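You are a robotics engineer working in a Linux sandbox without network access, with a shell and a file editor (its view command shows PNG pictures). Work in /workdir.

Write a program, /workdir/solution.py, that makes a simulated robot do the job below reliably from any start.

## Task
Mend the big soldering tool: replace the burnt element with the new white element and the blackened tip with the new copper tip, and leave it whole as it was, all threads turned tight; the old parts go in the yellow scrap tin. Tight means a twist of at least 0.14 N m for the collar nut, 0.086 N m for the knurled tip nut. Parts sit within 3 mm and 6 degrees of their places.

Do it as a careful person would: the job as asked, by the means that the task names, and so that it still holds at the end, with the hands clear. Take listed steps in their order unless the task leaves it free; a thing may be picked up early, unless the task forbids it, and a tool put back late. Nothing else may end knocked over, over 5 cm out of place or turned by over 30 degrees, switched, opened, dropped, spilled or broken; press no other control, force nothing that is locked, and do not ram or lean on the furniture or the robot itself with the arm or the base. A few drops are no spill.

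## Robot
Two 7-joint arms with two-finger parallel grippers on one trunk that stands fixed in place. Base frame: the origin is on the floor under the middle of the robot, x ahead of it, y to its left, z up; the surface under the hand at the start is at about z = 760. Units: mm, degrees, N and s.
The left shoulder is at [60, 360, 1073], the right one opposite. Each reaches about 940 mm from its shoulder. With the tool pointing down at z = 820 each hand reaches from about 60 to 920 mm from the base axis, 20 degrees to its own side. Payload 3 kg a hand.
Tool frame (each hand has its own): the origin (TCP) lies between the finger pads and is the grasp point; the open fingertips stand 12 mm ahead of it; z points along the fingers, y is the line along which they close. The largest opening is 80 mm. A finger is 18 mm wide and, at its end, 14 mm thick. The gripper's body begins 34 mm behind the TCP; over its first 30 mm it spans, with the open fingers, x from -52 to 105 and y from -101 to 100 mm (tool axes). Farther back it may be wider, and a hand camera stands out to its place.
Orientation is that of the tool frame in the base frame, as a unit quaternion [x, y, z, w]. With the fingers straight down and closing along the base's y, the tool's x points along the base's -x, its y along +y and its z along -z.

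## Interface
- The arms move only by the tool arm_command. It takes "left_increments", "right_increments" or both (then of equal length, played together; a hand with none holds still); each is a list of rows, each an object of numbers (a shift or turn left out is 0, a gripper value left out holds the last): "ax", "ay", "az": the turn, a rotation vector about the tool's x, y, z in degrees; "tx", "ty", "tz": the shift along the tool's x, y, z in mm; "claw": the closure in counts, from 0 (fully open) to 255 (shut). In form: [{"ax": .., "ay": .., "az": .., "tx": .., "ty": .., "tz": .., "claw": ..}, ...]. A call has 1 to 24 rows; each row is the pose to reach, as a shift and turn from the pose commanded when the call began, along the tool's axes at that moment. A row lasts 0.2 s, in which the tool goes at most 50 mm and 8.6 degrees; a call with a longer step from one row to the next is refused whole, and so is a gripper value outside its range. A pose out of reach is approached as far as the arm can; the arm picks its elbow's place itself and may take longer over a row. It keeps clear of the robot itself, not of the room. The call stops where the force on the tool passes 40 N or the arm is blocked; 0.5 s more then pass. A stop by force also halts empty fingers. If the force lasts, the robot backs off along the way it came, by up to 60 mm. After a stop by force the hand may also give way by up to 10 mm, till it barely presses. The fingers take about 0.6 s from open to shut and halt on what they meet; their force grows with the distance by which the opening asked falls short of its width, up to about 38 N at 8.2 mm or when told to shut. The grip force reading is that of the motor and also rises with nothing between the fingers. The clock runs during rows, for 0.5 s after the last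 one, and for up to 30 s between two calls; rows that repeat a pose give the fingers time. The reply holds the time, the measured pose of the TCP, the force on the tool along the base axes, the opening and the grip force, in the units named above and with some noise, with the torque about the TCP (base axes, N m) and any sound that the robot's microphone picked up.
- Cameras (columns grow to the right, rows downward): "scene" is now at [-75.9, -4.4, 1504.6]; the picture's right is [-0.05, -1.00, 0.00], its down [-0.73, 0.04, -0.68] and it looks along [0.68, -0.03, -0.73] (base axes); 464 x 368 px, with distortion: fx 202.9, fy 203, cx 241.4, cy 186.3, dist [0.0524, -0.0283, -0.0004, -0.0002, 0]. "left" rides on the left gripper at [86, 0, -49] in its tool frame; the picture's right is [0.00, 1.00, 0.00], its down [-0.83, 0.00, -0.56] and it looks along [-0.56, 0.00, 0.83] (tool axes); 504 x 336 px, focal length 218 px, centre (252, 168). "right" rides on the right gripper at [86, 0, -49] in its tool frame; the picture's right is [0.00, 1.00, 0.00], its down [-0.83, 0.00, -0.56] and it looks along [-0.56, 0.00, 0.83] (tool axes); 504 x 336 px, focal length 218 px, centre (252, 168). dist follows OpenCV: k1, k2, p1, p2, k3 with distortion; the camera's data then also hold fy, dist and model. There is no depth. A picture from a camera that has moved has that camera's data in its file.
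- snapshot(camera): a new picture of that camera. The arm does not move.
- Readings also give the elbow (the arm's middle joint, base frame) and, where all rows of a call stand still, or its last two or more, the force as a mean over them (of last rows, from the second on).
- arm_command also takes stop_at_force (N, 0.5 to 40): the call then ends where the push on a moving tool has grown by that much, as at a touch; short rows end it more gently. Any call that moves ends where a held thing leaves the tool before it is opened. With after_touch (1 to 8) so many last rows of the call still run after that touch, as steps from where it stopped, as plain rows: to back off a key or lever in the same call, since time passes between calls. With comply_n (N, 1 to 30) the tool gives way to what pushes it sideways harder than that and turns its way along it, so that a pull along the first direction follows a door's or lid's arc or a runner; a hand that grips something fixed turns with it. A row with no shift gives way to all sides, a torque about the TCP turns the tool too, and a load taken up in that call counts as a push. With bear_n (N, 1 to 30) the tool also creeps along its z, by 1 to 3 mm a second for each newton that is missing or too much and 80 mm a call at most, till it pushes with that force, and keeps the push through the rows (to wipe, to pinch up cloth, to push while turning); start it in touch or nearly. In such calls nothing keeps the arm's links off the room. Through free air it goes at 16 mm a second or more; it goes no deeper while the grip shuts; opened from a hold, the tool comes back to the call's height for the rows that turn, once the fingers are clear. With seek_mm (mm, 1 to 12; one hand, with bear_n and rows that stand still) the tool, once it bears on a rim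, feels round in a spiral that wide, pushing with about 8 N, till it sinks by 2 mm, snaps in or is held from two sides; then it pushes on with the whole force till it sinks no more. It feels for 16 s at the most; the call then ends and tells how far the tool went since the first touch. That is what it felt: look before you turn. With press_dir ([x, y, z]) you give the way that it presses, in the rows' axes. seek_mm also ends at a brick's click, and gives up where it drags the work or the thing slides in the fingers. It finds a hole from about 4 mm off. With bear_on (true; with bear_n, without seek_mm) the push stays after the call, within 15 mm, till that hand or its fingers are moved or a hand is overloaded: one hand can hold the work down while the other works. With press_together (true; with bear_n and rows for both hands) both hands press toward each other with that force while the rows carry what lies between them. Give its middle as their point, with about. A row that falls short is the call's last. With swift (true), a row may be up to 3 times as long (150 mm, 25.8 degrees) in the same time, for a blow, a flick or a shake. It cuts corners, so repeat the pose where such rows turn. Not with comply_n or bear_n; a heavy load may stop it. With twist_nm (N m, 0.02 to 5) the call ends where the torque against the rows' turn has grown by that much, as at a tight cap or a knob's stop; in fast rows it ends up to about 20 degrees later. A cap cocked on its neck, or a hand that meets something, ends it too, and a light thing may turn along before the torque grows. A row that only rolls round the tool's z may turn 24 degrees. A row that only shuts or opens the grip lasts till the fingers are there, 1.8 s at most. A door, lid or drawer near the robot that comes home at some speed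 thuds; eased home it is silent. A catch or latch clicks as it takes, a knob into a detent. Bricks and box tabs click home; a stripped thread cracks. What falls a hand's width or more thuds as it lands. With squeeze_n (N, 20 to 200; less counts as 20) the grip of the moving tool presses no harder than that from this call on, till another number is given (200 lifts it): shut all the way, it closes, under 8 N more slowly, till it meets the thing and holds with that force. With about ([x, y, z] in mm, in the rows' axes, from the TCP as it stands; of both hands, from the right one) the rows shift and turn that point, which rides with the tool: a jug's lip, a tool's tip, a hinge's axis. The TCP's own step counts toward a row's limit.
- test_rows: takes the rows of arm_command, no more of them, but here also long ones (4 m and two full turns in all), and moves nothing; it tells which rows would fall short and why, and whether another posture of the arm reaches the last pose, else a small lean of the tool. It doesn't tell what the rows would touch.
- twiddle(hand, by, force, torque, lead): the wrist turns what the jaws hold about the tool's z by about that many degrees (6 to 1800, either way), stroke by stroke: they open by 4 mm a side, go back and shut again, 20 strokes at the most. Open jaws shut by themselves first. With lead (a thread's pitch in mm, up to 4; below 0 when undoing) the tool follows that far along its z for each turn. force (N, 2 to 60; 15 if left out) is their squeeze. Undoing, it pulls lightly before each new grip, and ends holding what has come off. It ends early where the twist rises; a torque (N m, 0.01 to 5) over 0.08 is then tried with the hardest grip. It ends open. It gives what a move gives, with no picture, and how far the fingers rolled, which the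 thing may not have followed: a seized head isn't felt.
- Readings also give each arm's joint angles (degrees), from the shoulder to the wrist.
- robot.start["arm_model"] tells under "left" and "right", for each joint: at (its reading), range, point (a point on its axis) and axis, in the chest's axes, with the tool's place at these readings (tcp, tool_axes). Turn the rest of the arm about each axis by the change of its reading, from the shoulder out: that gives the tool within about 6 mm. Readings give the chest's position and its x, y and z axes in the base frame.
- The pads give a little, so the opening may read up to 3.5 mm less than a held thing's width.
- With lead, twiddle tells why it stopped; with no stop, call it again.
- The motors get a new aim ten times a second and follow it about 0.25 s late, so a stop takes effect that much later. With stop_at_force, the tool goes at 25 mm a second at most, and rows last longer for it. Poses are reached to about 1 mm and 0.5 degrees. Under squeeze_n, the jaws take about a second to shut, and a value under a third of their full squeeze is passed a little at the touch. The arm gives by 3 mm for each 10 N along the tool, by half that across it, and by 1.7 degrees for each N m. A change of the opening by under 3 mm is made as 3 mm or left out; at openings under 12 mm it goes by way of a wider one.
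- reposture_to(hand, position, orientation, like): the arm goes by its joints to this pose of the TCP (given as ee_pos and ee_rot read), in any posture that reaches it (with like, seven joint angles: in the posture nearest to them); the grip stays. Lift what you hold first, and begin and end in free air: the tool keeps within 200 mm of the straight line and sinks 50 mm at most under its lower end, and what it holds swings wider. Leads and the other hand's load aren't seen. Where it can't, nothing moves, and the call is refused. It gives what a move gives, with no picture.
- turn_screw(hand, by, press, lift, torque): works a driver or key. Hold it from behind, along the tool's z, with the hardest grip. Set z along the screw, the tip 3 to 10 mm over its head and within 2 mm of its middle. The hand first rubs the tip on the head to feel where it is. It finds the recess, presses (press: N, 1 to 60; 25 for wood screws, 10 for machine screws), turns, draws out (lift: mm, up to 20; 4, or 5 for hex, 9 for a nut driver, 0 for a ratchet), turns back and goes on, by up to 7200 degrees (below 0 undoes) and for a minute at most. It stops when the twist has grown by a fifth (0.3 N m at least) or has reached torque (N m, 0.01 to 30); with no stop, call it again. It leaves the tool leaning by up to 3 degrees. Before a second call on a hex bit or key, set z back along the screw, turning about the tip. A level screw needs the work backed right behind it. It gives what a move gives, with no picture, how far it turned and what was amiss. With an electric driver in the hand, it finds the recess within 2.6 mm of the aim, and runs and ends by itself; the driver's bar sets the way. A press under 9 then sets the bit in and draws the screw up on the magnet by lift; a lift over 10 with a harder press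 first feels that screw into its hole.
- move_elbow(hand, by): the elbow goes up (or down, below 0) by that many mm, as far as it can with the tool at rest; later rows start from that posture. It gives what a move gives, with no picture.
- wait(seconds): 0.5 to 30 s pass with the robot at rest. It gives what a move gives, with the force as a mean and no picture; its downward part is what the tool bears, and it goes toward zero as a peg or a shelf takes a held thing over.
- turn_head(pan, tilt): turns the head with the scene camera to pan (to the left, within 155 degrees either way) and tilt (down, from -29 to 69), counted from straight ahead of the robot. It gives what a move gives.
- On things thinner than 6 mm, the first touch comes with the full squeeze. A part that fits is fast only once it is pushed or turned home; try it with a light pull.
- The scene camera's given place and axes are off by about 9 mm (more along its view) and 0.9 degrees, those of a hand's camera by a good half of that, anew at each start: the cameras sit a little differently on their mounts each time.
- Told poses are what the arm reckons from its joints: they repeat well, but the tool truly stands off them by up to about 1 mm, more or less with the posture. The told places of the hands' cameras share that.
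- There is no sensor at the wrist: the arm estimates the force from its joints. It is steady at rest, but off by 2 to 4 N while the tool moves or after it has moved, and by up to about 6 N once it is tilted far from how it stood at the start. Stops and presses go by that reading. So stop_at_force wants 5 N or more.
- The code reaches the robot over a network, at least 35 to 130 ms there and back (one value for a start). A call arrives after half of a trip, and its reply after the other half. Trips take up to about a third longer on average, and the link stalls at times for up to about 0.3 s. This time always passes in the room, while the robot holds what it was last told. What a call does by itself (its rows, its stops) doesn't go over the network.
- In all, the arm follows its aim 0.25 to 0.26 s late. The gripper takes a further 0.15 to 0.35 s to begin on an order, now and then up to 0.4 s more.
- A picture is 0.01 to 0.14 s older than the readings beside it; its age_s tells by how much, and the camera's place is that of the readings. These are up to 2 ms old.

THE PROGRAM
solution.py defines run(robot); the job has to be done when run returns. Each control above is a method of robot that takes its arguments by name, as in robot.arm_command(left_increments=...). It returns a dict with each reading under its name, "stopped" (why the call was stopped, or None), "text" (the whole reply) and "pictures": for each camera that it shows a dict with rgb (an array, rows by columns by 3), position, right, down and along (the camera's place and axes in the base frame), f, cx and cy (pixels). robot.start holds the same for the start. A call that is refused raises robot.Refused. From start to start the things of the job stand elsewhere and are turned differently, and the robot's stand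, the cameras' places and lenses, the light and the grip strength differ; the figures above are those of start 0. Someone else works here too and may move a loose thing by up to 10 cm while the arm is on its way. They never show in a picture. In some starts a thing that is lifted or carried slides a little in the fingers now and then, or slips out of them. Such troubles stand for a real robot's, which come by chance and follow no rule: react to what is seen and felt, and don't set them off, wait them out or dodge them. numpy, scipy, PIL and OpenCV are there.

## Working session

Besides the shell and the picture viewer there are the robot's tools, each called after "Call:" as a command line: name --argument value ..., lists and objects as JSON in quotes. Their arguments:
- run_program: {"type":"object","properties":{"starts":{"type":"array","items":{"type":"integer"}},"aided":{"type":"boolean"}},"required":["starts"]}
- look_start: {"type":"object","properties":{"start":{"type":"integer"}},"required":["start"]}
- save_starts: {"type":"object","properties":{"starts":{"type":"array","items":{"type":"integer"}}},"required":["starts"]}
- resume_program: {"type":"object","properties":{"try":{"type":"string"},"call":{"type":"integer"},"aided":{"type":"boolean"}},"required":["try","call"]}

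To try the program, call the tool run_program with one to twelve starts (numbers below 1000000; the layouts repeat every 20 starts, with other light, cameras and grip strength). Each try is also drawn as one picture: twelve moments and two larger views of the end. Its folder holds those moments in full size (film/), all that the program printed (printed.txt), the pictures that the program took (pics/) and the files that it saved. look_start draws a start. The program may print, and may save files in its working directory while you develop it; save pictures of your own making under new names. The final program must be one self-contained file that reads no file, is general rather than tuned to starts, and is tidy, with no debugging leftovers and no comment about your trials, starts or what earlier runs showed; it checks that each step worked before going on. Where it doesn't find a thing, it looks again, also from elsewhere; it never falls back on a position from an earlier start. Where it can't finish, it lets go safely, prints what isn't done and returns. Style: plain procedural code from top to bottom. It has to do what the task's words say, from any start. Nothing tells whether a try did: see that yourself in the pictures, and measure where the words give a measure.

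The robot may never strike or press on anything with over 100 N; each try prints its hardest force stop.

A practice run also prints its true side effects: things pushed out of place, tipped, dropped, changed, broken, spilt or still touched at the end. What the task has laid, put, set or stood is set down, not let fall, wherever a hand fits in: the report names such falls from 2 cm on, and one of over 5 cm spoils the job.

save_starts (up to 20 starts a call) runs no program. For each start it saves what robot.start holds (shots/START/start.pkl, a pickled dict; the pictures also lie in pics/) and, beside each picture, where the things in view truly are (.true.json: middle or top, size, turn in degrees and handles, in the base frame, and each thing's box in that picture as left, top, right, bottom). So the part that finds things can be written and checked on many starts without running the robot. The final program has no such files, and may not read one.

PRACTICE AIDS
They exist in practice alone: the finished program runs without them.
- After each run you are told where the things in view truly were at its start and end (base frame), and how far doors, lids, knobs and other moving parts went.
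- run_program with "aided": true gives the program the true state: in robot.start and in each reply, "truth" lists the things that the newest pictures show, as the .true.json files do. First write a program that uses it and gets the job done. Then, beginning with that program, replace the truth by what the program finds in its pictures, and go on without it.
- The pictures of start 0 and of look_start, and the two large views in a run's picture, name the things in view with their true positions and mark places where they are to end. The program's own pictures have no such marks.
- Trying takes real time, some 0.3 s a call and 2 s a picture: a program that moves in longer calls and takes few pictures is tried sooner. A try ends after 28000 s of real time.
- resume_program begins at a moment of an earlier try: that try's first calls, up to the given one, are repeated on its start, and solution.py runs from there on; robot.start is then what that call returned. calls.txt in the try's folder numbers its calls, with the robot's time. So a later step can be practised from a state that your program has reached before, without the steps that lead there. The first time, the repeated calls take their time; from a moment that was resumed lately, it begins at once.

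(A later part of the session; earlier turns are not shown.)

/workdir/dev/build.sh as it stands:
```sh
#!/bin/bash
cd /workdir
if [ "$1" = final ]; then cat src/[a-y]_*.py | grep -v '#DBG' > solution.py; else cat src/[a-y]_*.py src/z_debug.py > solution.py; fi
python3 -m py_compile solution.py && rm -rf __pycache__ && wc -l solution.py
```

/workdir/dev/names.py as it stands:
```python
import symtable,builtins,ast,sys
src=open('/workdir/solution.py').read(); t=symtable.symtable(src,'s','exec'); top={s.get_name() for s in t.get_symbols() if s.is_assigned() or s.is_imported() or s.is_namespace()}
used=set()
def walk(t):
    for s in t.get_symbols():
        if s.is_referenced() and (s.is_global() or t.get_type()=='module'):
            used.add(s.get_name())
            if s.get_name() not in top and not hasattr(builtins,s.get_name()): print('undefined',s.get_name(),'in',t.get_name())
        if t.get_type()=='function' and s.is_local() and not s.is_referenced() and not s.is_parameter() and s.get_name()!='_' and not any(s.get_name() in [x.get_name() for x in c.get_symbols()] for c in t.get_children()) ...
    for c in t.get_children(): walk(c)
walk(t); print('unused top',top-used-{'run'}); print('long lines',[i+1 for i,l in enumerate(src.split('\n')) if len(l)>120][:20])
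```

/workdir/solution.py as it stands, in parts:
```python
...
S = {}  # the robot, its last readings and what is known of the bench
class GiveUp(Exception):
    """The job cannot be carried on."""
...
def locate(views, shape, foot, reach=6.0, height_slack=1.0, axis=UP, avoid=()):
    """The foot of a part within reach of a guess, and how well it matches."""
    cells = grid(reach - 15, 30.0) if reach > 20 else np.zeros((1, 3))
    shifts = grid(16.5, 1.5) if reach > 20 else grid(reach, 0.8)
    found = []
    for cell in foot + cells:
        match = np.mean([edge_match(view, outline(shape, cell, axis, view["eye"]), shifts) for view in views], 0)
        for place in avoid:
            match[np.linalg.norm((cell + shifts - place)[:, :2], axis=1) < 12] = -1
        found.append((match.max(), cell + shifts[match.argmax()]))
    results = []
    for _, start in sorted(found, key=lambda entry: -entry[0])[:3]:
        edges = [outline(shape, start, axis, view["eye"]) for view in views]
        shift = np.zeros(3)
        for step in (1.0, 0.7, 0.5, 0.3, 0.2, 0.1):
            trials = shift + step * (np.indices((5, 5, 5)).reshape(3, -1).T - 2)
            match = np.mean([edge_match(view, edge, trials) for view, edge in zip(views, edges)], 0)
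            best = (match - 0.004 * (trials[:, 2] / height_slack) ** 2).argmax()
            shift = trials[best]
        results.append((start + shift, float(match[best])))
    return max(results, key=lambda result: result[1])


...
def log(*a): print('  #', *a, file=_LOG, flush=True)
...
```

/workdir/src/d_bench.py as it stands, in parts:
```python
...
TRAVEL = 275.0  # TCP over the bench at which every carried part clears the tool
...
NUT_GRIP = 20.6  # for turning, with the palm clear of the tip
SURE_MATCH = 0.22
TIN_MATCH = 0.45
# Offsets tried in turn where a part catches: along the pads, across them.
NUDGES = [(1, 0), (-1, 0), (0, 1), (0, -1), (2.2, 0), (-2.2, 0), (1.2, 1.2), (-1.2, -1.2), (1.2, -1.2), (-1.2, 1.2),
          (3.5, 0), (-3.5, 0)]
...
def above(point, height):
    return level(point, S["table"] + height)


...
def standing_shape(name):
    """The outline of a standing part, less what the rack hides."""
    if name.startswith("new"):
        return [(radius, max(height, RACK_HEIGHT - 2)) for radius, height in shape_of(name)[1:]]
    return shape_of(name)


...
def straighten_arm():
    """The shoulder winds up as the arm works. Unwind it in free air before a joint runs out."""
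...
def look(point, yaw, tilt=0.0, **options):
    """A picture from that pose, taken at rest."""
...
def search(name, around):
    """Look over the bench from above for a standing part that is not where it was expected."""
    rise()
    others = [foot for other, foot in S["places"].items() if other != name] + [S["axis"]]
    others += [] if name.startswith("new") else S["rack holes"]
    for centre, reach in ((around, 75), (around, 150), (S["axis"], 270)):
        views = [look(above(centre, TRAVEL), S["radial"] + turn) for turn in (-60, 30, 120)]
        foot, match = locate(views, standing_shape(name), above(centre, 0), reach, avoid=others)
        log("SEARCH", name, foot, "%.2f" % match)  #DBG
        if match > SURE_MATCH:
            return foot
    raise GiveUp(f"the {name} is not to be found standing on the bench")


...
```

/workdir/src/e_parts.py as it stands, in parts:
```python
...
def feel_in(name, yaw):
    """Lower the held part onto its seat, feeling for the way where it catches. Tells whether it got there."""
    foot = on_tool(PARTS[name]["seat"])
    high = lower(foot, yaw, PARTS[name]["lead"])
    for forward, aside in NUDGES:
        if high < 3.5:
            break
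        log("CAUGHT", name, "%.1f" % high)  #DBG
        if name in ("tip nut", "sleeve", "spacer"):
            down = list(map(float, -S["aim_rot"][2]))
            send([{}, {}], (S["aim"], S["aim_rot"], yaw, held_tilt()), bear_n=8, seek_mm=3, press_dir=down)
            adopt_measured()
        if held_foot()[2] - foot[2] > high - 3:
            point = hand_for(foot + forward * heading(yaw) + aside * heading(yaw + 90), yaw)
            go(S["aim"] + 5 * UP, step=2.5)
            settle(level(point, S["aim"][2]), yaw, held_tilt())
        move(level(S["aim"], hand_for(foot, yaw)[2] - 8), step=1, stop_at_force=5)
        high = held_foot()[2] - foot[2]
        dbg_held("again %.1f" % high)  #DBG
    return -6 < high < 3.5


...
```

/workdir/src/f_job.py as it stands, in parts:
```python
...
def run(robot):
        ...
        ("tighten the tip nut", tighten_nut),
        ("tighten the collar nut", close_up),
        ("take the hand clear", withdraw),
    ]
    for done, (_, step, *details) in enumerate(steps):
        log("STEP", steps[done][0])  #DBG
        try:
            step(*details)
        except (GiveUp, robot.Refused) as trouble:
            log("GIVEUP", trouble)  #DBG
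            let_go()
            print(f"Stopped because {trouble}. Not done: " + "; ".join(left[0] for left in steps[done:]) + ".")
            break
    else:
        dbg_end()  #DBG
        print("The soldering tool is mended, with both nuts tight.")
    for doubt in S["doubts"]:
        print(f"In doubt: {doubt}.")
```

```bash
cd /workdir; for f in runs/04*/log.txt runs/036*/log.txt; do grep -h "SEARCH\|HIGH" $f | awk -v f=$(basename $(dirname $f)) '/SEARCH/{ if (p!="") print f, p, " -> (again)"; p=$0; next} /HIGH/{ if (p!="") {n=NF; print f, p, " -> HIGH", $(NF-3)}; p=""}' ; done | sed 's/# SEARCH//' | awk '{m=0; for(i=1;i<=NF;i++) if ($i=="->") m=$(i-1); if (m>0.19 && m<0.36) print}'
```

```text
040_start87    spacer [713.1 -35.5 760.9] 0.26  -> HIGH 0.27
040_start87    spacer [713.3 -35.5 761.2] 0.23  -> HIGH 0.27
040_start87    spacer [713.2 -35.4 761.1] 0.24  -> HIGH 0.26
040_start87    spacer [713.2 -35.3 761.1] 0.24  -> HIGH 0.26
040_start87    spacer [713.2 -35.5 761.4] 0.24  -> HIGH 0.26
040_start87    spacer [713.2 -35.7 761.5] 0.23  -> HIGH 0.27
042_start121    tip nut [ 355.5 -130.2  759.5] 0.33  -> HIGH 0.29
042_start121    tip nut [ 356.7 -131.8  759.1] 0.32  -> HIGH 0.30
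042_start121    tip nut [ 356.3 -131.7  759.3] 0.33  -> HIGH 0.31
042_start121    tip nut [ 355.3 -130.7  759.1] 0.31  -> HIGH 0.32
042_start121    tip nut [ 356.  -128.6  759.6] 0.33  -> HIGH 0.29
042_start121    tip nut [ 348.7 -219.6  759.6] 0.29  -> HIGH 0.28
042_start121    tip nut [ 350.5 -222.5  759.4] 0.31  -> HIGH 0.27
042_start121    tip nut [ 348.2 -222.8  759.4] 0.32  -> HIGH 0.30
042_start123    sleeve [ 550.  -223.8  761.5] 0.33  -> HIGH 0.41
045_start181    head [ 415.9 -119.9  759.2] 0.35  -> HIGH 0.42
045_start183    head [ 557.7 -191.1  758.5] 0.33  -> HIGH 0.41
045_start188    spacer [ 423.7 -357.6  759.9] 0.20  -> (again)
045_start191    barrel [ 519.3 -373.6  761.7] 0.20  -> (again)
045_start191    sleeve [ 438.2 -379.   761.5] 0.35  -> HIGH 0.30
036_start60    spacer [714.2 -36.  761.1] 0.28  -> HIGH 0.26
036_start60    spacer [714.3 -35.7 761.5] 0.22  -> HIGH 0.28
036_start60    spacer [714.7 -35.8 761.3] 0.23  -> HIGH 0.27
036_start60    spacer [714.5 -35.8 761.1] 0.23  -> HIGH 0.27
036_start60    spacer [714.6 -35.7 761.4] 0.22  -> (again)
036_start60    spacer [714.5 -35.6 761.2] 0.23  -> HIGH 0.26
036_start60    spacer [714.5 -35.5 761. ] 0.22  -> HIGH 0.26
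036_start60    spacer [714.7 -35.7 761.1] 0.21  -> (again)
036_start60    spacer [746.8  -3.8 761. ] 0.22  -> (again)
036_start61    sleeve [ 356.7 -176.5  759.9] 0.32  -> HIGH 0.34
```

```bash
cd /workdir; cp -r src old/src_045; python3 - <<'EOF'
import re
p='src/d_bench.py'; s=open(p).read()
old='''    for centre, reach in ((around, 75), (around, 150), (S["axis"], 270)):
        views = [look(above(centre, TRAVEL), S["radial"] + turn) for turn in (-60, 30, 120)]
        foot, match = locate(views, standing_shape(name), above(centre, 0), reach, avoid=others)
        log("SEARCH", name, foot, "%.2f" % match)  #DBG
        if match > SURE_MATCH:
            return foot
    raise GiveUp(f"the {name} is not to be found standing on the bench")
'''
new='''    found = []
    for centre, reach in ((around, 75), (around, 150), (S["axis"], 270)):
        views = [look(above(centre, TRAVEL), S["radial"] + turn) for turn in (-60, 30, 120)]
        found.append(locate(views, standing_shape(name), above(centre, 0), reach, avoid=others))
        log("SEARCH", name, found[-1][0], "%.2f" % found[-1][1])  #DBG
        if found[-1][1] > CLEAR_MATCH:
            break
    foot, match = max(found, key=lambda entry: entry[1])
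    if match < SURE_MATCH:
        raise GiveUp(f"the {name} is not to be found standing on the bench")
    straighten_arm()
    return foot
'''
assert old in s; s=s.replace(old,new)
s=s.replace('SURE_MATCH = 0.22\n','SURE_MATCH = 0.22\nCLEAR_MATCH = 0.3  # ends a search at once\n')
s=s.replace('TIN_MATCH = 0.45\n','TIN_MATCH = 0.45\nSEATED = 4.5  # a part that stops higher over its seat has caught on something\n')
open(p,'w').write(s)
p='src/e_parts.py'; s=open(p).read()
s=s.replace('if high < 3.5:','if high < SEATED:').replace('return -6 < high < 3.5','return -6 < high < SEATED')
open(p,'w').write(s)
EOF
grep -n "SEATED\|CLEAR_MATCH" src/*.py; dev/build.sh final; awk 'length>120' solution.py; python3 dev/names.py 2>&1 | tail -20; grep -n "log(\|dbg_" solution.py
```

```text
src/d_bench.py:31:CLEAR_MATCH = 0.3  # ends a search at once
src/d_bench.py:33:SEATED = 4.5  # a part that stops higher over its seat has caught on something
src/d_bench.py:233:        if found[-1][1] > CLEAR_MATCH:
src/e_parts.py:126:        if high < SEATED:
src/e_parts.py:140:    return -6 < high < SEATED
1243 solution.py
unused local shade in prepared
unused local redness in spot_copper
unused local point in free_yaw
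unused local tilt in free_yaw
unused local opening in free_yaw
unused local aside in calibrate_over
unused top set()
long lines []
212:    shade = cv2.GaussianBlur(np.log(view["rgb"].astype(np.float32) + 40), (0, 0), 0.7)
374:    red, green, blue = np.moveaxis(np.log(view["rgb"].astype(np.float32) + 12), 2, 0)
385:    light = cv2.GaussianBlur(np.log(view["rgb"].astype(np.float32).mean(2) + 12), (0, 0), 0.7)
433:    red, _, blue = np.log(sample(view["rgb"].astype(np.float32), project(view, points[None]))[0] + 12).T
442:        red, green, _ = np.moveaxis(np.log(view["rgb"].astype(np.float32) + 30), 2, 0)
```

```bash
cd /workdir; ls runs/045_start182 | head; sed -n '300,306p' runs/045_start182/calls.txt | cut -c1-300; ls runs/045_start182/pics | wc -l; du -sh runs; df -h /workdir | tail -1
```

```text
calls.txt
film
film.png
log.txt
pics
printed.txt
solution.py
views.pk
300 492.1 s arm_command
301 492.9 s arm_command
302 493.7 s arm_command
303 494.4 s arm_command
304 495.2 s arm_command
305 497.6 s arm_command
306 499.1 s arm_command
144
3.3G	runs
/dev/vda        252G  4.8G   77G   6% /
```

```bash
cd /workdir; python3 - <<'EOF'
p='src/f_job.py'; s=open(p).read()
old='        except (GiveUp, robot.Refused) as trouble:\n            log("GIVEUP"'
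new='        except Exception as trouble:  # whatever it is, the hand must let go safely\n            log("GIVEUP"'
assert old in s; s=s.replace(old,new); open(p,'w').write(s)
EOF
dev/build.sh final; awk 'length>120' solution.py; tail -45 solution.py; cp solution.py old/final_046.py
```

```text
1243 solution.py
        print(f"The part could not be set aside: {trouble}.")
    try:
        if S["holding"]:
            S["holding"] = None
            move(above(S["aim"], 14), step=1.25, stop_at_force=6)
        release()
        rise()
    except (GiveUp, S["robot"].Refused) as trouble:
        print(f"The hand could not be lifted clear: {trouble}.")


def run(robot):
    begin(robot)
    steps = [
        ("find the tool and the parts", survey),
        ("undo the tip nut", undo_nut),
        ("take off the tip nut", transfer, "tip nut", park, undo_nut_further),
        ("take off the sleeve", transfer, "sleeve", park),
        ("scrap the blackened tip", transfer, "old tip", scrap),
        ("undo the collar nut", undo_collar),
        ("lift off barrel, shield and collar", transfer, "barrel", park, undo_collar),
        ("take off the spacer", transfer, "spacer", park),
        ("scrap the burnt element", transfer, "old element", scrap),
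        ("fit the white element", transfer, "new element", build_in),
        ("push the element home", press_element),
        ("put back the spacer", transfer, "spacer", build_in),
        ("put back barrel, shield and collar", transfer, "barrel", build_in),
        ("fit the copper tip", transfer, "new tip", build_in),
        ("put back the sleeve", transfer, "sleeve", build_in),
        ("put back the tip nut", transfer, "tip nut", build_in),
        ("tighten the tip nut", tighten_nut),
        ("tighten the collar nut", close_up),
        ("take the hand clear", withdraw),
    ]
    for done, (_, step, *details) in enumerate(steps):
        try:
            step(*details)
        except Exception as trouble:  # whatever it is, the hand must let go safely
            let_go()
            print(f"Stopped because {trouble}. Not done: " + "; ".join(left[0] for left in steps[done:]) + ".")
            break
    else:
        print("The soldering tool is mended, with both nuts tight.")
    for doubt in S["doubts"]:
        print(f"In doubt: {doubt}.")
```

Call:
run_program --starts '[200,201,202,203,204,205,207,208,210,211,212,213]'

```text
start 200: the program ran to its end; ended at 1346 s after 807 calls; force stops 0; side effects: none; picture: runs/046_start200/film.png
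truly, at the start (base frame, mm): steel barrel middle [566.0, -141.0, 907.0], turned -135.0 degrees; vented heat shield middle [566.0, -141.0, 894.0], turned -135.0 degrees; copper tip middle [686.0, -64.0, 790.0], turned 45.0 degrees; tip sleeve middle [566.0, -141.0, 949.0], turned -135.0 degrees; white element middle [658.0, -92.0, 793.0], turned 45.0 degrees; collar nut middle [566.0, -141.0, 867.0], turned -135.0 degrees; knurled tip nut middle [566.0, -141.0, 936.0], turned -135.0 degrees; blackened tip middle [566.0, -141.0, 951.0], turned -135.0 degrees; scrap top [534.0, -53.0, 764.0], turned 58.0 degrees; soldering tool leaflet middle [691.0, -305.0, 888.0], turned -135.0 degrees; yellow scrap tin middle [534.0, -53.0, 771.0], turned 58.0 degrees; black plant pot middle [976.0, -484.0, 1055.0], turned 50.0 degrees; black plant pot middle [976.0, -484.0, 1045.0], turned 80.0 degrees; black plant pot middle [976.0, -484.0, 1035.0], turned 50.0 degrees; black plant pot middle [976.0, -484.0, 1025.0], turned 110.0 degrees; black plant pot middle [976.0, -484.0, 1015.0], turned 80.0 degrees
truly, at the end (base frame, mm): steel barrel middle [566.0, -141.0, 907.0], turned 70.0 degrees; vented heat shield middle [566.0, -142.0, 894.0], turned 77.0 degrees; copper tip middle [566.0, -141.0, 951.0], turned -124.0 degrees; tip sleeve middle [566.0, -141.0, 949.0], turned 66.0 degrees; white element middle [566.0, -141.0, 883.0], turned -101.0 degrees; collar nut middle [566.0, -141.0, 867.0], turned 68.0 degrees; knurled tip nut middle [566.0, -141.0, 936.0], turned -139.0 degrees; burnt element middle [556.0, -68.0, 770.0], turned 150.0 degrees; blackened tip middle [541.0, -38.0, 769.0], turned -33.0 degrees; scrap top [534.0, -53.0, 764.0], turned 58.0 degrees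; yellow scrap tin middle [534.0, -53.0, 771.0], turned 58.0 degrees; soldering tool leaflet middle [691.0, -305.0, 888.0], turned -135.0 degrees
truly, parts that move: dispenser cold tap lever turns from 0 (shut) to 25 (open) degrees: -0 at the start, -0 to -0 on the way, -0 at the end; dispenser hot tap lever turns from 0 (shut) to 25 (open) degrees: -0 at the start, -0 to -0 on the way, -0 at the end
The soldering tool is mended, with both nuts tight.

start 201: the program ran to its end; ended at 729 s after 451 calls; force stops 0; side effects: none; picture: runs/046_start201/film.png
truly, at the start (base frame, mm): steel barrel middle [495.0, -71.0, 907.0], turned -135.0 degrees; vented heat shield middle [495.0, -71.0, 894.0], turned -135.0 degrees; copper tip middle [615.0, 7.0, 790.0], turned 45.0 degrees; tip sleeve middle [495.0, -71.0, 949.0], turned -135.0 degrees; white element middle [587.0, -21.0, 793.0], turned 45.0 degrees; collar nut middle [495.0, -71.0, 867.0], turned -135.0 degrees; knurled tip nut middle [495.0, -71.0, 936.0], turned -135.0 degrees; blackened tip middle [495.0, -71.0, 951.0], turned -135.0 degrees; scrap top [547.0, 71.0, 764.0], turned -7.0 degrees; dispenser cold tap lever middle [832.0, -18.0, 1021.0], turned to -0.0 degrees (shut 0.0, open 25.0); dispenser hot tap lever middle [909.0, 59.0, 1021.0], turned to -0.0 degrees (shut 0.0, open 25.0); soldering tool leaflet middle [620.0, -234.0, 888.0], turned -135.0 degrees; white water dispenser middle [953.0, -62.0, 1056.0], turned 45.0 degrees; yellow scrap tin middle [547.0, 71.0, 771.0], turned -7.0 degrees
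truly, at the end (base frame, mm): ceramic spacer middle [495.0, -71.0, 868.0], turned -125.0 degrees; steel barrel middle [430.0, -170.0, 774.0], turned 155.0 degrees; vented heat shield middle [425.0, -180.0, 778.0], turned 158.0 degrees; copper tip middle [615.0, 7.0, 790.0], turned 45.0 degrees; tip sleeve middle [358.0, -188.0, 769.0], turned -119.0 degrees; white element middle [495.0, -71.0, 883.0], turned -30.0 degrees; collar nut middle [424.0, -181.0, 779.0], turned 157.0 degrees; knurled tip nut middle [326.0, -156.0, 768.0], turned 50.0 degrees; burnt element middle [531.0, 75.0, 770.0], turned 74.0 degrees; blackened tip middle [549.0, 100.0, 770.0], turned -116.0 degrees; scrap top [547.0, 71.0, 764.0], turned -7.0 degrees; soldering tool leaflet middle [620.0, -234.0, 888.0], turned -135.0 degrees; yellow scrap tin middle [547.0, 71.0, 771.0], turned -7.0 degrees; dispenser cold tap lever middle [832.0, -18.0, 1021.0], turned to -0.0 degrees (shut 0.0, open 25.0); dispenser hot tap lever middle [909.0, 59.0, 1021.0], turned to -0.0 degrees (shut 0.0, open 25.0)
truly, parts that move: dispenser cold tap lever turns from 0 (shut) to 25 (open) degrees: -0 at the start, -0 to -0 on the way, -0 at the end; dispenser hot tap lever turns from 0 (shut) to 25 (open) degrees: -0 at the start, -0 to -0 on the way, -0 at the end
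Stopped because the barrel is not to be found standing on the bench. Not done: put back barrel, shield and collar; fit the copper tip; put back the sleeve; put back the tip nut; tighten the tip nut; tighten the collar nut; take the hand clear.

start 202: the program ran to its end; ended at 1322 s after 828 calls; force stops 0; side effects: none; picture: runs/046_start202/film.png
truly, at the start (base frame, mm): steel barrel middle [450.0, -50.0, 907.0], turned -90.0 degrees; vented heat shield middle [450.0, -50.0, 894.0], turned -90.0 degrees; copper tip middle [480.0, 90.0, 790.0], turned 90.0 degrees; tip sleeve middle [450.0, -50.0, 949.0], turned -90.0 degrees; white element middle [480.0, 50.0, 793.0], turned 90.0 degrees; collar nut middle [450.0, -50.0, 867.0], turned -90.0 degrees; knurled tip nut middle [450.0, -50.0, 936.0], turned -90.0 degrees; blackened tip middle [450.0, -50.0, 951.0], turned -90.0 degrees; scrap top [409.0, 143.0, 764.0], turned -96.0 degrees; dispenser cold tap lever middle [651.0, 225.0, 1021.0], turned to -0.0 degrees (shut 0.0, open 25.0); dispenser hot tap lever middle [651.0, 335.0, 1021.0], turned to -0.0 degrees (shut 0.0, open 25.0); white water dispenser middle [768.0, 280.0, 1056.0], turned 90.0 degrees; soldering tool leaflet middle [654.0, -77.0, 888.0], turned -90.0 degrees
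truly, at the end (base frame, mm): steel barrel middle [450.0, -50.0, 907.0], turned 117.0 degrees; vented heat shield middle [450.0, -50.0, 894.0], turned 129.0 degrees; copper tip middle [450.0, -50.0, 951.0], turned -75.0 degrees; tip sleeve middle [450.0, -50.0, 949.0], turned 118.0 degrees; white element middle [450.0, -50.0, 883.0], turned -28.0 degrees; collar nut middle [450.0, -50.0, 867.0], turned -10.0 degrees; knurled tip nut middle [450.0, -50.0, 936.0], turned -85.0 degrees; burnt element middle [390.0, 150.0, 770.0], turned 178.0 degrees; blackened tip middle [408.0, 160.0, 769.0], turned 12.0 degrees; scrap top [408.0, 143.0, 764.0], turned -96.0 degrees; dispenser hot tap lever middle [651.0, 335.0, 1021.0], turned to -0.0 degrees (shut 0.0, open 25.0); dispenser cold tap lever middle [651.0, 225.0, 1021.0], turned to -0.0 degrees (shut 0.0, open 25.0); soldering tool leaflet middle [654.0, -77.0, 888.0], turned -90.0 degrees; yellow scrap tin middle [408.0, 143.0, 771.0], turned -96.0 degrees; white water dispenser middle [768.0, 280.0, 1056.0], turned 90.0 degrees
truly, parts that move: dispenser cold tap lever turns from 0 (shut) to 25 (open) degrees: -0 at the start, -0 to -0 on the way, -0 at the end; dispenser hot tap lever turns from 0 (shut) to 25 (open) degrees: -0 at the start, -0 to -0 on the way, -0 at the end
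The soldering tool is mended, with both nuts tight.

start 203: the program ran to its end; ended at 1423 s after 846 calls; force stops 0; side effects: none; picture: runs/046_start203/film.png
truly, at the start (base frame, mm): steel barrel middle [636.0, -142.0, 907.0], turned -135.0 degrees; vented heat shield middle [636.0, -142.0, 894.0], turned -135.0 degrees; copper tip middle [757.0, -64.0, 790.0], turned 45.0 degrees; tip sleeve middle [636.0, -142.0, 949.0], turned -135.0 degrees; white element middle [728.0, -92.0, 793.0], turned 45.0 degrees; collar nut middle [636.0, -142.0, 867.0], turned -135.0 degrees; knurled tip nut middle [636.0, -142.0, 936.0], turned -135.0 degrees; blackened tip middle [636.0, -142.0, 951.0], turned -135.0 degrees; scrap top [701.0, 20.0, 764.0], turned -135.0 degrees; soldering tool leaflet middle [761.0, -305.0, 888.0], turned -135.0 degrees; yellow scrap tin middle [701.0, 20.0, 771.0], turned -135.0 degrees; dispenser cold tap lever middle [973.0, -89.0, 1021.0], turned to -0.0 degrees (shut 0.0, open 25.0); dispenser hot tap lever middle [1051.0, -12.0, 1021.0], turned to -0.0 degrees (shut 0.0, open 25.0)
truly, at the end (base frame, mm): vented heat shield middle [636.0, -141.0, 894.0], turned 97.0 degrees; copper tip middle [636.0, -142.0, 951.0], turned 63.0 degrees; tip sleeve middle [636.0, -142.0, 949.0], turned -106.0 degrees; white element middle [636.0, -142.0, 883.0], turned -159.0 degrees; collar nut middle [636.0, -142.0, 867.0], turned -156.0 degrees; knurled tip nut middle [636.0, -142.0, 936.0], turned -144.0 degrees; burnt element middle [719.0, 11.0, 770.0], turned 162.0 degrees; blackened tip middle [711.0, 34.0, 769.0], turned -38.0 degrees; scrap top [701.0, 20.0, 764.0], turned -135.0 degrees; yellow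 scrap tin middle [701.0, 20.0, 771.0], turned -135.0 degrees; soldering tool leaflet middle [761.0, -305.0, 888.0], turned -135.0 degrees
truly, parts that move: dispenser cold tap lever turns from 0 (shut) to 25 (open) degrees: -0 at the start, -0 to -0 on the way, -0 at the end; dispenser hot tap lever turns from 0 (shut) to 25 (open) degrees: -0 at the start, -0 to -0 on the way, -0 at the end
The soldering tool is mended, with both nuts tight.

start 204: the program ran to its end; ended at 3496 s after 1499 calls; force stops 0; side effects: none; picture: runs/046_start204/film.png
truly, at the start (base frame, mm): steel barrel middle [601.0, -106.0, 907.0], turned -135.0 degrees; vented heat shield middle [601.0, -106.0, 894.0], turned -135.0 degrees; copper tip middle [721.0, -28.0, 790.0], turned 45.0 degrees; tip sleeve middle [601.0, -106.0, 949.0], turned -135.0 degrees; white element middle [693.0, -57.0, 793.0], turned 45.0 degrees; collar nut middle [601.0, -106.0, 867.0], turned -135.0 degrees; knurled tip nut middle [601.0, -106.0, 936.0], turned -135.0 degrees; blackened tip middle [601.0, -106.0, 951.0], turned -135.0 degrees; scrap top [660.0, 35.0, 764.0], turned 151.0 degrees; soldering tool leaflet middle [726.0, -269.0, 888.0], turned -135.0 degrees; yellow scrap tin middle [660.0, 35.0, 771.0], turned 151.0 degrees; dispenser cold tap lever middle [938.0, -54.0, 1021.0], turned to -0.0 degrees (shut 0.0, open 25.0)
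truly, at the end (base frame, mm): steel barrel middle [601.0, -106.0, 907.0], turned -127.0 degrees; vented heat shield middle [601.0, -106.0, 894.0], turned -119.0 degrees; copper tip middle [601.0, -106.0, 951.0], turned 172.0 degrees; tip sleeve middle [600.0, -106.0, 949.0], turned -10.0 degrees; white element middle [601.0, -106.0, 883.0], turned -31.0 degrees; collar nut middle [601.0, -106.0, 874.0], turned 127.0 degrees; knurled tip nut middle [431.0, -192.0, 770.0], turned 80.0 degrees; burnt element middle [667.0, 59.0, 770.0], turned -126.0 degrees; blackened tip middle [646.0, 40.0, 769.0], turned 60.0 degrees; scrap top [661.0, 36.0, 764.0], turned 151.0 degrees; soldering tool leaflet middle [726.0, -269.0, 888.0], turned -135.0 degrees; yellow scrap tin middle [661.0, 36.0, 771.0], turned 151.0 degrees
truly, parts that move: dispenser cold tap lever turns from 0 (shut) to 25 (open) degrees: -0 at the start, -0 to -0 on the way, -0 at the end; dispenser hot tap lever turns from 0 (shut) to 25 (open) degrees: -0 at the start, -0 to -0 on the way, -0 at the end
Stopped because the tip nut could not be moved. Not done: put back the tip nut; tighten the tip nut; tighten the collar nut; take the hand clear.

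start 205: the program ran to its end; ended at 1633 s after 980 calls; force stops 0; side effects: none; picture: runs/046_start205/film.png
truly, at the start (base frame, mm): steel barrel middle [530.0, -35.0, 907.0], turned -135.0 degrees; vented heat shield middle [530.0, -35.0, 894.0], turned -135.0 degrees; copper tip middle [651.0, 42.0, 790.0], turned 45.0 degrees; tip sleeve middle [530.0, -35.0, 949.0], turned -135.0 degrees; white element middle [622.0, 14.0, 793.0], turned 45.0 degrees; collar nut middle [530.0, -35.0, 867.0], turned -135.0 degrees; knurled tip nut middle [530.0, -35.0, 936.0], turned -135.0 degrees; blackened tip middle [530.0, -35.0, 951.0], turned -135.0 degrees; scrap top [523.0, 74.0, 764.0], turned -174.0 degrees; black plant pot middle [940.0, -378.0, 1055.0], turned 50.0 degrees; black plant pot middle [940.0, -378.0, 1045.0], turned 80.0 degrees; black plant pot middle [940.0, -378.0, 1035.0], turned 50.0 degrees; black plant pot middle [940.0, -378.0, 1025.0], turned 110.0 degrees; black plant pot middle [940.0, -378.0, 1015.0], turned 80.0 degrees; soldering tool leaflet middle [655.0, -198.0, 888.0], turned -135.0 degrees; black plant pot middle [940.0, -378.0, 1006.0], turned 50.0 degrees
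truly, at the end (base frame, mm): steel barrel middle [530.0, -36.0, 907.0], turned 68.0 degrees; vented heat shield middle [531.0, -35.0, 894.0], turned 106.0 degrees; copper tip middle [531.0, -36.0, 951.0], turned -126.0 degrees; tip sleeve middle [530.0, -36.0, 949.0], turned 75.0 degrees; white element middle [530.0, -35.0, 883.0], turned -74.0 degrees; collar nut middle [530.0, -35.0, 867.0], turned -50.0 degrees; knurled tip nut middle [530.0, -36.0, 936.0], turned -120.0 degrees; burnt element middle [542.0, 91.0, 770.0], turned -112.0 degrees; blackened tip middle [511.0, 76.0, 769.0], turned 68.0 degrees; scrap top [523.0, 74.0, 764.0], turned -174.0 degrees; yellow scrap tin middle [523.0, 74.0, 771.0], turned -174.0 degrees; soldering tool leaflet middle [655.0, -198.0, 888.0], turned -135.0 degrees
truly, parts that move: dispenser cold tap lever turns from 0 (shut) to 25 (open) degrees: -0 at the start, -0 to -0 on the way, -0 at the end; dispenser hot tap lever turns from 0 (shut) to 25 (open) degrees: -0 at the start, -0 to -0 on the way, -0 at the end
The soldering tool is mended, with both nuts tight.

start 207: the program ran to its end; ended at 1341 s after 833 calls; force stops 0; side effects: none; picture: runs/046_start207/film.png
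truly, at the start (base frame, mm): steel barrel middle [566.0, -141.0, 907.0], turned -135.0 degrees; vented heat shield middle [566.0, -141.0, 894.0], turned -135.0 degrees; copper tip middle [686.0, -64.0, 790.0], turned 45.0 degrees; tip sleeve middle [566.0, -141.0, 949.0], turned -135.0 degrees; white element middle [658.0, -92.0, 793.0], turned 45.0 degrees; collar nut middle [566.0, -141.0, 867.0], turned -135.0 degrees; knurled tip nut middle [566.0, -141.0, 936.0], turned -135.0 degrees; blackened tip middle [566.0, -141.0, 951.0], turned -135.0 degrees; scrap top [631.0, 20.0, 764.0], turned -135.0 degrees; soldering tool leaflet middle [691.0, -305.0, 888.0], turned -135.0 degrees; black plant pot middle [976.0, -484.0, 1035.0], turned 50.0 degrees
truly, at the end (base frame, mm): steel barrel middle [566.0, -141.0, 907.0], turned 91.0 degrees; vented heat shield middle [566.0, -141.0, 894.0], turned 100.0 degrees; copper tip middle [565.0, -141.0, 951.0], turned 28.0 degrees; tip sleeve middle [566.0, -141.0, 949.0], turned -114.0 degrees; white element middle [566.0, -141.0, 883.0], turned -33.0 degrees; collar nut middle [566.0, -141.0, 867.0], turned -34.0 degrees; knurled tip nut middle [566.0, -141.0, 936.0], turned -138.0 degrees; burnt element middle [620.0, 40.0, 770.0], turned 130.0 degrees; blackened tip middle [644.0, 29.0, 769.0], turned -43.0 degrees; scrap top [631.0, 20.0, 764.0], turned -135.0 degrees; soldering tool leaflet middle [691.0, -305.0, 888.0], turned -135.0 degrees; yellow scrap tin middle [631.0, 20.0, 771.0], turned -135.0 degrees
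truly, parts that move: dispenser cold tap lever turns from 0 (shut) to 25 (open) degrees: -0 at the start, -0 to -0 on the way, -0 at the end; dispenser hot tap lever turns from 0 (shut) to 25 (open) degrees: -0 at the start, -0 to -0 on the way, -0 at the end
The soldering tool is mended, with both nuts tight.

start 208: the program ran to its end; ended at 1375 s after 850 calls; force stops 0; side effects: none; picture: runs/046_start208/film.png
truly, at the start (base frame, mm): steel barrel middle [450.0, -150.0, 907.0], turned -90.0 degrees; vented heat shield middle [450.0, -150.0, 894.0], turned -90.0 degrees; copper tip middle [480.0, -10.0, 790.0], turned 90.0 degrees; tip sleeve middle [450.0, -150.0, 949.0], turned -90.0 degrees; white element middle [480.0, -50.0, 793.0], turned 90.0 degrees; collar nut middle [450.0, -150.0, 867.0], turned -90.0 degrees; knurled tip nut middle [450.0, -150.0, 936.0], turned -90.0 degrees; scrap top [421.0, 60.0, 764.0], turned 89.0 degrees; dispenser cold tap lever middle [651.0, 125.0, 1021.0], turned to -0.0 degrees (shut 0.0, open 25.0); dispenser hot tap lever middle [651.0, 235.0, 1021.0], turned to -0.0 degrees (shut 0.0, open 25.0); white water dispenser middle [768.0, 180.0, 1056.0], turned 90.0 degrees; soldering tool leaflet middle [654.0, -177.0, 888.0], turned -90.0 degrees
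truly, at the end (base frame, mm): vented heat shield middle [450.0, -149.0, 894.0], turned 156.0 degrees; copper tip middle [450.0, -149.0, 951.0], turned 39.0 degrees; tip sleeve middle [450.0, -149.0, 949.0], turned -173.0 degrees; white element middle [450.0, -150.0, 883.0], turned -3.0 degrees; collar nut middle [450.0, -150.0, 867.0], turned 93.0 degrees; knurled tip nut middle [450.0, -149.0, 936.0], turned -98.0 degrees; burnt element middle [422.0, 54.0, 779.0], turned -14.0 degrees; blackened tip middle [422.0, 81.0, 771.0], turned 3.0 degrees; scrap top [421.0, 60.0, 764.0], turned 89.0 degrees; dispenser hot tap lever middle [651.0, 235.0, 1021.0], turned to -0.0 degrees (shut 0.0, open 25.0); dispenser cold tap lever middle [651.0, 125.0, 1021.0], turned to -0.0 degrees (shut 0.0, open 25.0); soldering tool leaflet middle [654.0, -177.0, 888.0], turned -90.0 degrees; yellow scrap tin middle [421.0, 60.0, 771.0], turned 89.0 degrees
truly, parts that move: dispenser cold tap lever turns from 0 (shut) to 25 (open) degrees: -0 at the start, -0 to -0 on the way, -0 at the end; dispenser hot tap lever turns from 0 (shut) to 25 (open) degrees: -0 at the start, -0 to -0 on the way, -0 at the end
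The soldering tool is mended, with both nuts tight.

start 210: the program ran to its end; ended at 706 s after 438 calls; force stops 0; side effects: none; picture: runs/046_start210/film.png
truly, at the start (base frame, mm): steel barrel middle [530.0, -35.0, 907.0], turned -135.0 degrees; vented heat shield middle [530.0, -35.0, 894.0], turned -135.0 degrees; copper tip middle [651.0, 42.0, 790.0], turned 45.0 degrees; tip sleeve middle [530.0, -35.0, 949.0], turned -135.0 degrees; white element middle [622.0, 14.0, 793.0], turned 45.0 degrees; collar nut middle [530.0, -35.0, 867.0], turned -135.0 degrees; knurled tip nut middle [530.0, -35.0, 936.0], turned -135.0 degrees; blackened tip middle [530.0, -35.0, 951.0], turned -135.0 degrees; scrap top [565.0, 93.0, 764.0], turned 176.0 degrees; soldering tool leaflet middle [655.0, -199.0, 888.0], turned -135.0 degrees; yellow scrap tin middle [565.0, 93.0, 771.0], turned 176.0 degrees; dispenser cold tap lever middle [867.0, 17.0, 1021.0], turned to -0.0 degrees (shut 0.0, open 25.0); dispenser hot tap lever middle [945.0, 95.0, 1021.0], turned to -0.0 degrees (shut 0.0, open 25.0)
truly, at the end (base frame, mm): ceramic spacer middle [531.0, -35.0, 868.0], turned -119.0 degrees; steel barrel middle [393.0, -160.0, 773.0], turned -118.0 degrees; vented heat shield middle [402.0, -166.0, 776.0], turned -122.0 degrees; copper tip middle [651.0, 42.0, 790.0], turned 45.0 degrees; tip sleeve middle [385.0, -121.0, 766.0], turned 169.0 degrees; white element middle [530.0, -35.0, 883.0], turned -31.0 degrees; collar nut middle [399.0, -164.0, 779.0], turned 58.0 degrees; knurled tip nut middle [361.0, -119.0, 768.0], turned 52.0 degrees; burnt element middle [541.0, 74.0, 770.0], turned -101.0 degrees; blackened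 tip middle [556.0, 103.0, 769.0], turned 69.0 degrees; scrap top [565.0, 93.0, 764.0], turned 176.0 degrees; soldering tool leaflet middle [655.0, -199.0, 888.0], turned -135.0 degrees; yellow scrap tin middle [565.0, 93.0, 771.0], turned 176.0 degrees; dispenser cold tap lever middle [867.0, 17.0, 1021.0], turned to -0.0 degrees (shut 0.0, open 25.0); dispenser hot tap lever middle [945.0, 95.0, 1021.0], turned to -0.0 degrees (shut 0.0, open 25.0)
truly, parts that move: dispenser cold tap lever turns from 0 (shut) to 25 (open) degrees: -0 at the start, -0 to -0 on the way, -0 at the end; dispenser hot tap lever turns from 0 (shut) to 25 (open) degrees: -0 at the start, -0 to -0 on the way, -0 at the end
Stopped because the barrel is not to be found standing on the bench. Not done: put back barrel, shield and collar; fit the copper tip; put back the sleeve; put back the tip nut; tighten the tip nut; tighten the collar nut; take the hand clear.

start 211: the program ran to its end; ended at 1502 s after 909 calls; force stops 0; side effects: none; picture: runs/046_start211/film.png
truly, at the start (base frame, mm): steel barrel middle [530.0, -177.0, 907.0], turned -135.0 degrees; vented heat shield middle [530.0, -177.0, 894.0], turned -135.0 degrees; copper tip middle [651.0, -99.0, 790.0], turned 45.0 degrees; tip sleeve middle [530.0, -177.0, 949.0], turned -135.0 degrees; white element middle [622.0, -127.0, 793.0], turned 45.0 degrees; collar nut middle [530.0, -177.0, 867.0], turned -135.0 degrees; knurled tip nut middle [530.0, -177.0, 936.0], turned -135.0 degrees; blackened tip middle [530.0, -177.0, 951.0], turned -135.0 degrees; scrap top [572.0, -37.0, 764.0], turned -33.0 degrees; soldering tool leaflet middle [655.0, -340.0, 888.0], turned -135.0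 degrees; dispenser cold tap lever middle [867.0, -124.0, 1021.0], turned to -0.0 degrees (shut 0.0, open 25.0); yellow scrap tin middle [572.0, -37.0, 771.0], turned -33.0 degrees
truly, at the end (base frame, mm): ceramic spacer middle [530.0, -176.0, 868.0], turned 45.0 degrees; steel barrel middle [362.0, -261.0, 801.0], turned -89.0 degrees; vented heat shield middle [362.0, -260.0, 804.0], turned -77.0 degrees; copper tip middle [369.0, -254.0, 844.0], turned 80.0 degrees; tip sleeve middle [369.0, -255.0, 842.0], turned -97.0 degrees; white element middle [530.0, -177.0, 883.0], turned -56.0 degrees; collar nut middle [356.0, -265.0, 776.0], turned -15.0 degrees; knurled tip nut middle [367.0, -256.0, 830.0], turned 44.0 degrees; burnt element middle [581.0, -17.0, 770.0], turned -118.0 degrees; blackened tip middle [554.0, -28.0, 769.0], turned 57.0 degrees; scrap top [572.0, -37.0, 764.0], turned -33.0 degrees; soldering tool leaflet middle [655.0, -340.0, 888.0], turned -135.0 degrees; yellow scrap tin middle [572.0, -37.0, 771.0], turned -33.0 degrees; dispenser cold tap lever middle [867.0, -124.0, 1021.0], turned to -0.0 degrees (shut 0.0, open 25.0); dispenser hot tap lever middle [945.0, -47.0, 1021.0], turned to -0.0 degrees (shut 0.0, open 25.0)
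truly, parts that move: dispenser cold tap lever turns from 0 (shut) to 25 (open) degrees: -0 at the start, -0 to -0 on the way, -0 at the end; dispenser hot tap lever turns from 0 (shut) to 25 (open) degrees: -0 at the start, -0 to -0 on the way, -0 at the end
Stopped because the head is not to be found standing on the bench. Not done: tighten the collar nut; take the hand clear.

start 212: the program ran to its end; ended at 1378 s after 834 calls; force stops 1, the hardest at 40 N; side effects: none; picture: runs/046_start212/film.png
truly, at the start (base frame, mm): steel barrel middle [450.0, -50.0, 907.0], turned -90.0 degrees; vented heat shield middle [450.0, -50.0, 894.0], turned -90.0 degrees; copper tip middle [480.0, 90.0, 790.0], turned 90.0 degrees; tip sleeve middle [450.0, -50.0, 949.0], turned -90.0 degrees; white element middle [480.0, 50.0, 793.0], turned 90.0 degrees; collar nut middle [450.0, -50.0, 867.0], turned -90.0 degrees; knurled tip nut middle [450.0, -50.0, 936.0], turned -90.0 degrees; blackened tip middle [450.0, -50.0, 951.0], turned -90.0 degrees; scrap top [395.0, 65.0, 764.0], turned 102.0 degrees; dispenser cold tap lever middle [651.0, 225.0, 1021.0], turned to -0.0 degrees (shut 0.0, open 25.0); dispenser hot tap lever middle [651.0, 335.0, 1021.0], turned to -0.0 degrees (shut 0.0, open 25.0); white water dispenser middle [768.0, 280.0, 1056.0], turned 90.0 degrees; soldering tool leaflet middle [654.0, -77.0, 888.0], turned -90.0 degrees; yellow scrap tin middle [395.0, 65.0, 771.0], turned 102.0 degrees
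truly, at the end (base frame, mm): steel barrel middle [450.0, -50.0, 907.0], turned 128.0 degrees; vented heat shield middle [450.0, -50.0, 894.0], turned 134.0 degrees; copper tip middle [450.0, -50.0, 951.0], turned 87.0 degrees; tip sleeve middle [450.0, -50.0, 949.0], turned 52.0 degrees; white element middle [450.0, -50.0, 883.0], turned -3.0 degrees; collar nut middle [450.0, -50.0, 867.0], turned 87.0 degrees; knurled tip nut middle [450.0, -50.0, 936.0], turned -86.0 degrees; burnt element middle [372.0, 60.0, 770.0], turned -157.0 degrees; blackened tip middle [385.0, 79.0, 769.0], turned -127.0 degrees; scrap top [395.0, 65.0, 764.0], turned 102.0 degrees; dispenser hot tap lever middle [651.0, 335.0, 1021.0], turned to -0.0 degrees (shut 0.0, open 25.0); dispenser cold tap lever middle [651.0, 225.0, 1021.0], turned to -0.0 degrees (shut 0.0, open 25.0); yellow scrap tin middle [395.0, 65.0, 771.0], turned 102.0 degrees; soldering tool leaflet middle [654.0, -77.0, 888.0], turned -90.0 degrees; white water dispenser middle [768.0, 280.0, 1056.0], turned 90.0 degrees
truly, parts that move: dispenser cold tap lever turns from 0 (shut) to 25 (open) degrees: -0 at the start, -0 to -0 on the way, -0 at the end; dispenser hot tap lever turns from 0 (shut) to 25 (open) degrees: -0 at the start, -0 to -0 on the way, -0 at the end
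The soldering tool is mended, with both nuts tight.

start 213: the program ran to its end; ended at 1403 s after 854 calls; force stops 1, the hardest at 40 N; side effects: none; picture: runs/046_start213/film.png
truly, at the start (base frame, mm): steel barrel middle [566.0, -71.0, 907.0], turned -135.0 degrees; vented heat shield middle [566.0, -71.0, 894.0], turned -135.0 degrees; copper tip middle [686.0, 7.0, 790.0], turned 45.0 degrees; tip sleeve middle [566.0, -71.0, 949.0], turned -135.0 degrees; white element middle [658.0, -21.0, 793.0], turned 45.0 degrees; collar nut middle [566.0, -71.0, 867.0], turned -135.0 degrees; knurled tip nut middle [566.0, -71.0, 936.0], turned -135.0 degrees; blackened tip middle [566.0, -71.0, 951.0], turned -135.0 degrees; scrap top [631.0, 91.0, 764.0], turned -135.0 degrees; soldering tool leaflet middle [691.0, -234.0, 888.0], turned -135.0 degrees
truly, at the end (base frame, mm): steel barrel middle [566.0, -70.0, 907.0], turned 94.0 degrees; vented heat shield middle [566.0, -71.0, 894.0], turned 104.0 degrees; copper tip middle [566.0, -70.0, 951.0], turned -123.0 degrees; tip sleeve middle [566.0, -70.0, 949.0], turned 83.0 degrees; white element middle [566.0, -71.0, 883.0], turned -80.0 degrees; collar nut middle [566.0, -71.0, 867.0], turned -25.0 degrees; knurled tip nut middle [566.0, -70.0, 936.0], turned -131.0 degrees; burnt element middle [616.0, 110.0, 770.0], turned 144.0 degrees; blackened tip middle [640.0, 100.0, 769.0], turned -40.0 degrees; scrap top [631.0, 91.0, 764.0], turned -135.0 degrees; soldering tool leaflet middle [691.0, -234.0, 888.0], turned -135.0 degrees; yellow scrap tin middle [631.0, 91.0, 771.0], turned -135.0 degrees; dispenser cold tap lever middle [902.0, -18.0, 1021.0], turned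 to -0.0 degrees (shut 0.0, open 25.0)
truly, parts that move: dispenser cold tap lever turns from 0 (shut) to 25 (open) degrees: -0 at the start, -0 to -0 on the way, -0 at the end; dispenser hot tap lever turns from 0 (shut) to 25 (open) degrees: -0 at the start, -0 to -0 on the way, -0 at the end
The soldering tool is mended, with both nuts tight.
```

```bash
cd /workdir; for s in 201 204 210 211 208; do ls runs/046_start$s/pics | wc -l; done; ls runs/046_start201/pics | tail -50 | grep png | tr '\n' ' '; ls runs/046_start201/film; cat dev/mont.py
```

```text
98
224
98
170
130
312_right.png 339_right.png 366_right.png 372_right.png 381_right.png 385_right.png 388_right.png 401_right.png 413_right.png 425_right.png 428_right.png 439_right.png 454_right.png 461_right.png 465_right.png 479_right.png 482_right.png 484_right.png 486_right.png 490_right.png 492_right.png 494_right.png 497_right.png 499_right.png 501_right.png 00_0s.png
01_32s.png
02_57s.png
03_91s.png
04_130s.png
05_181s.png
06_227s.png
07_322s.png
08_447s.png
09_585s.png
10_649s.png
11_729s.png
import sys,cv2,numpy as np,os
# usage: mont.py out scale cols [crop=x0,y0,x1,y1] files...
out,scale,cols=sys.argv[1],float(sys.argv[2]),int(sys.argv[3])
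fs=sys.argv[4:];crop=None
if fs[0].startswith('crop='): crop=list(map(int,fs[0][5:].split(',')));fs=fs[1:]
ims=[]
for f in fs:
    im=cv2.imread(f)
    if "rot" in os.environ: im=im[::-1,::-1]
    if crop: im=im[crop[1]:crop[3],crop[0]:crop[2]]
    im=cv2.resize(im,None,fx=scale,fy=scale,interpolation=cv2.INTER_CUBIC)
    cv2.putText(im,os.path.basename(f)[:-4],(3,14),0,0.5,(0,0,255),1)
    ims.append(im)
h=max(i.shape[0] for i in ims);w=max(i.shape[1] for i in ims)
ims=[cv2.copyMakeBorder(i,0,h-i.shape[0],0,w-i.shape[1],0) for i in ims]
while len(ims)%cols: ims.append(ims[0]*0)
cv2.imwrite(out,np.vstack([np.hstack(ims[i:i+cols]) for i in range(0,len(ims),cols)]))
```

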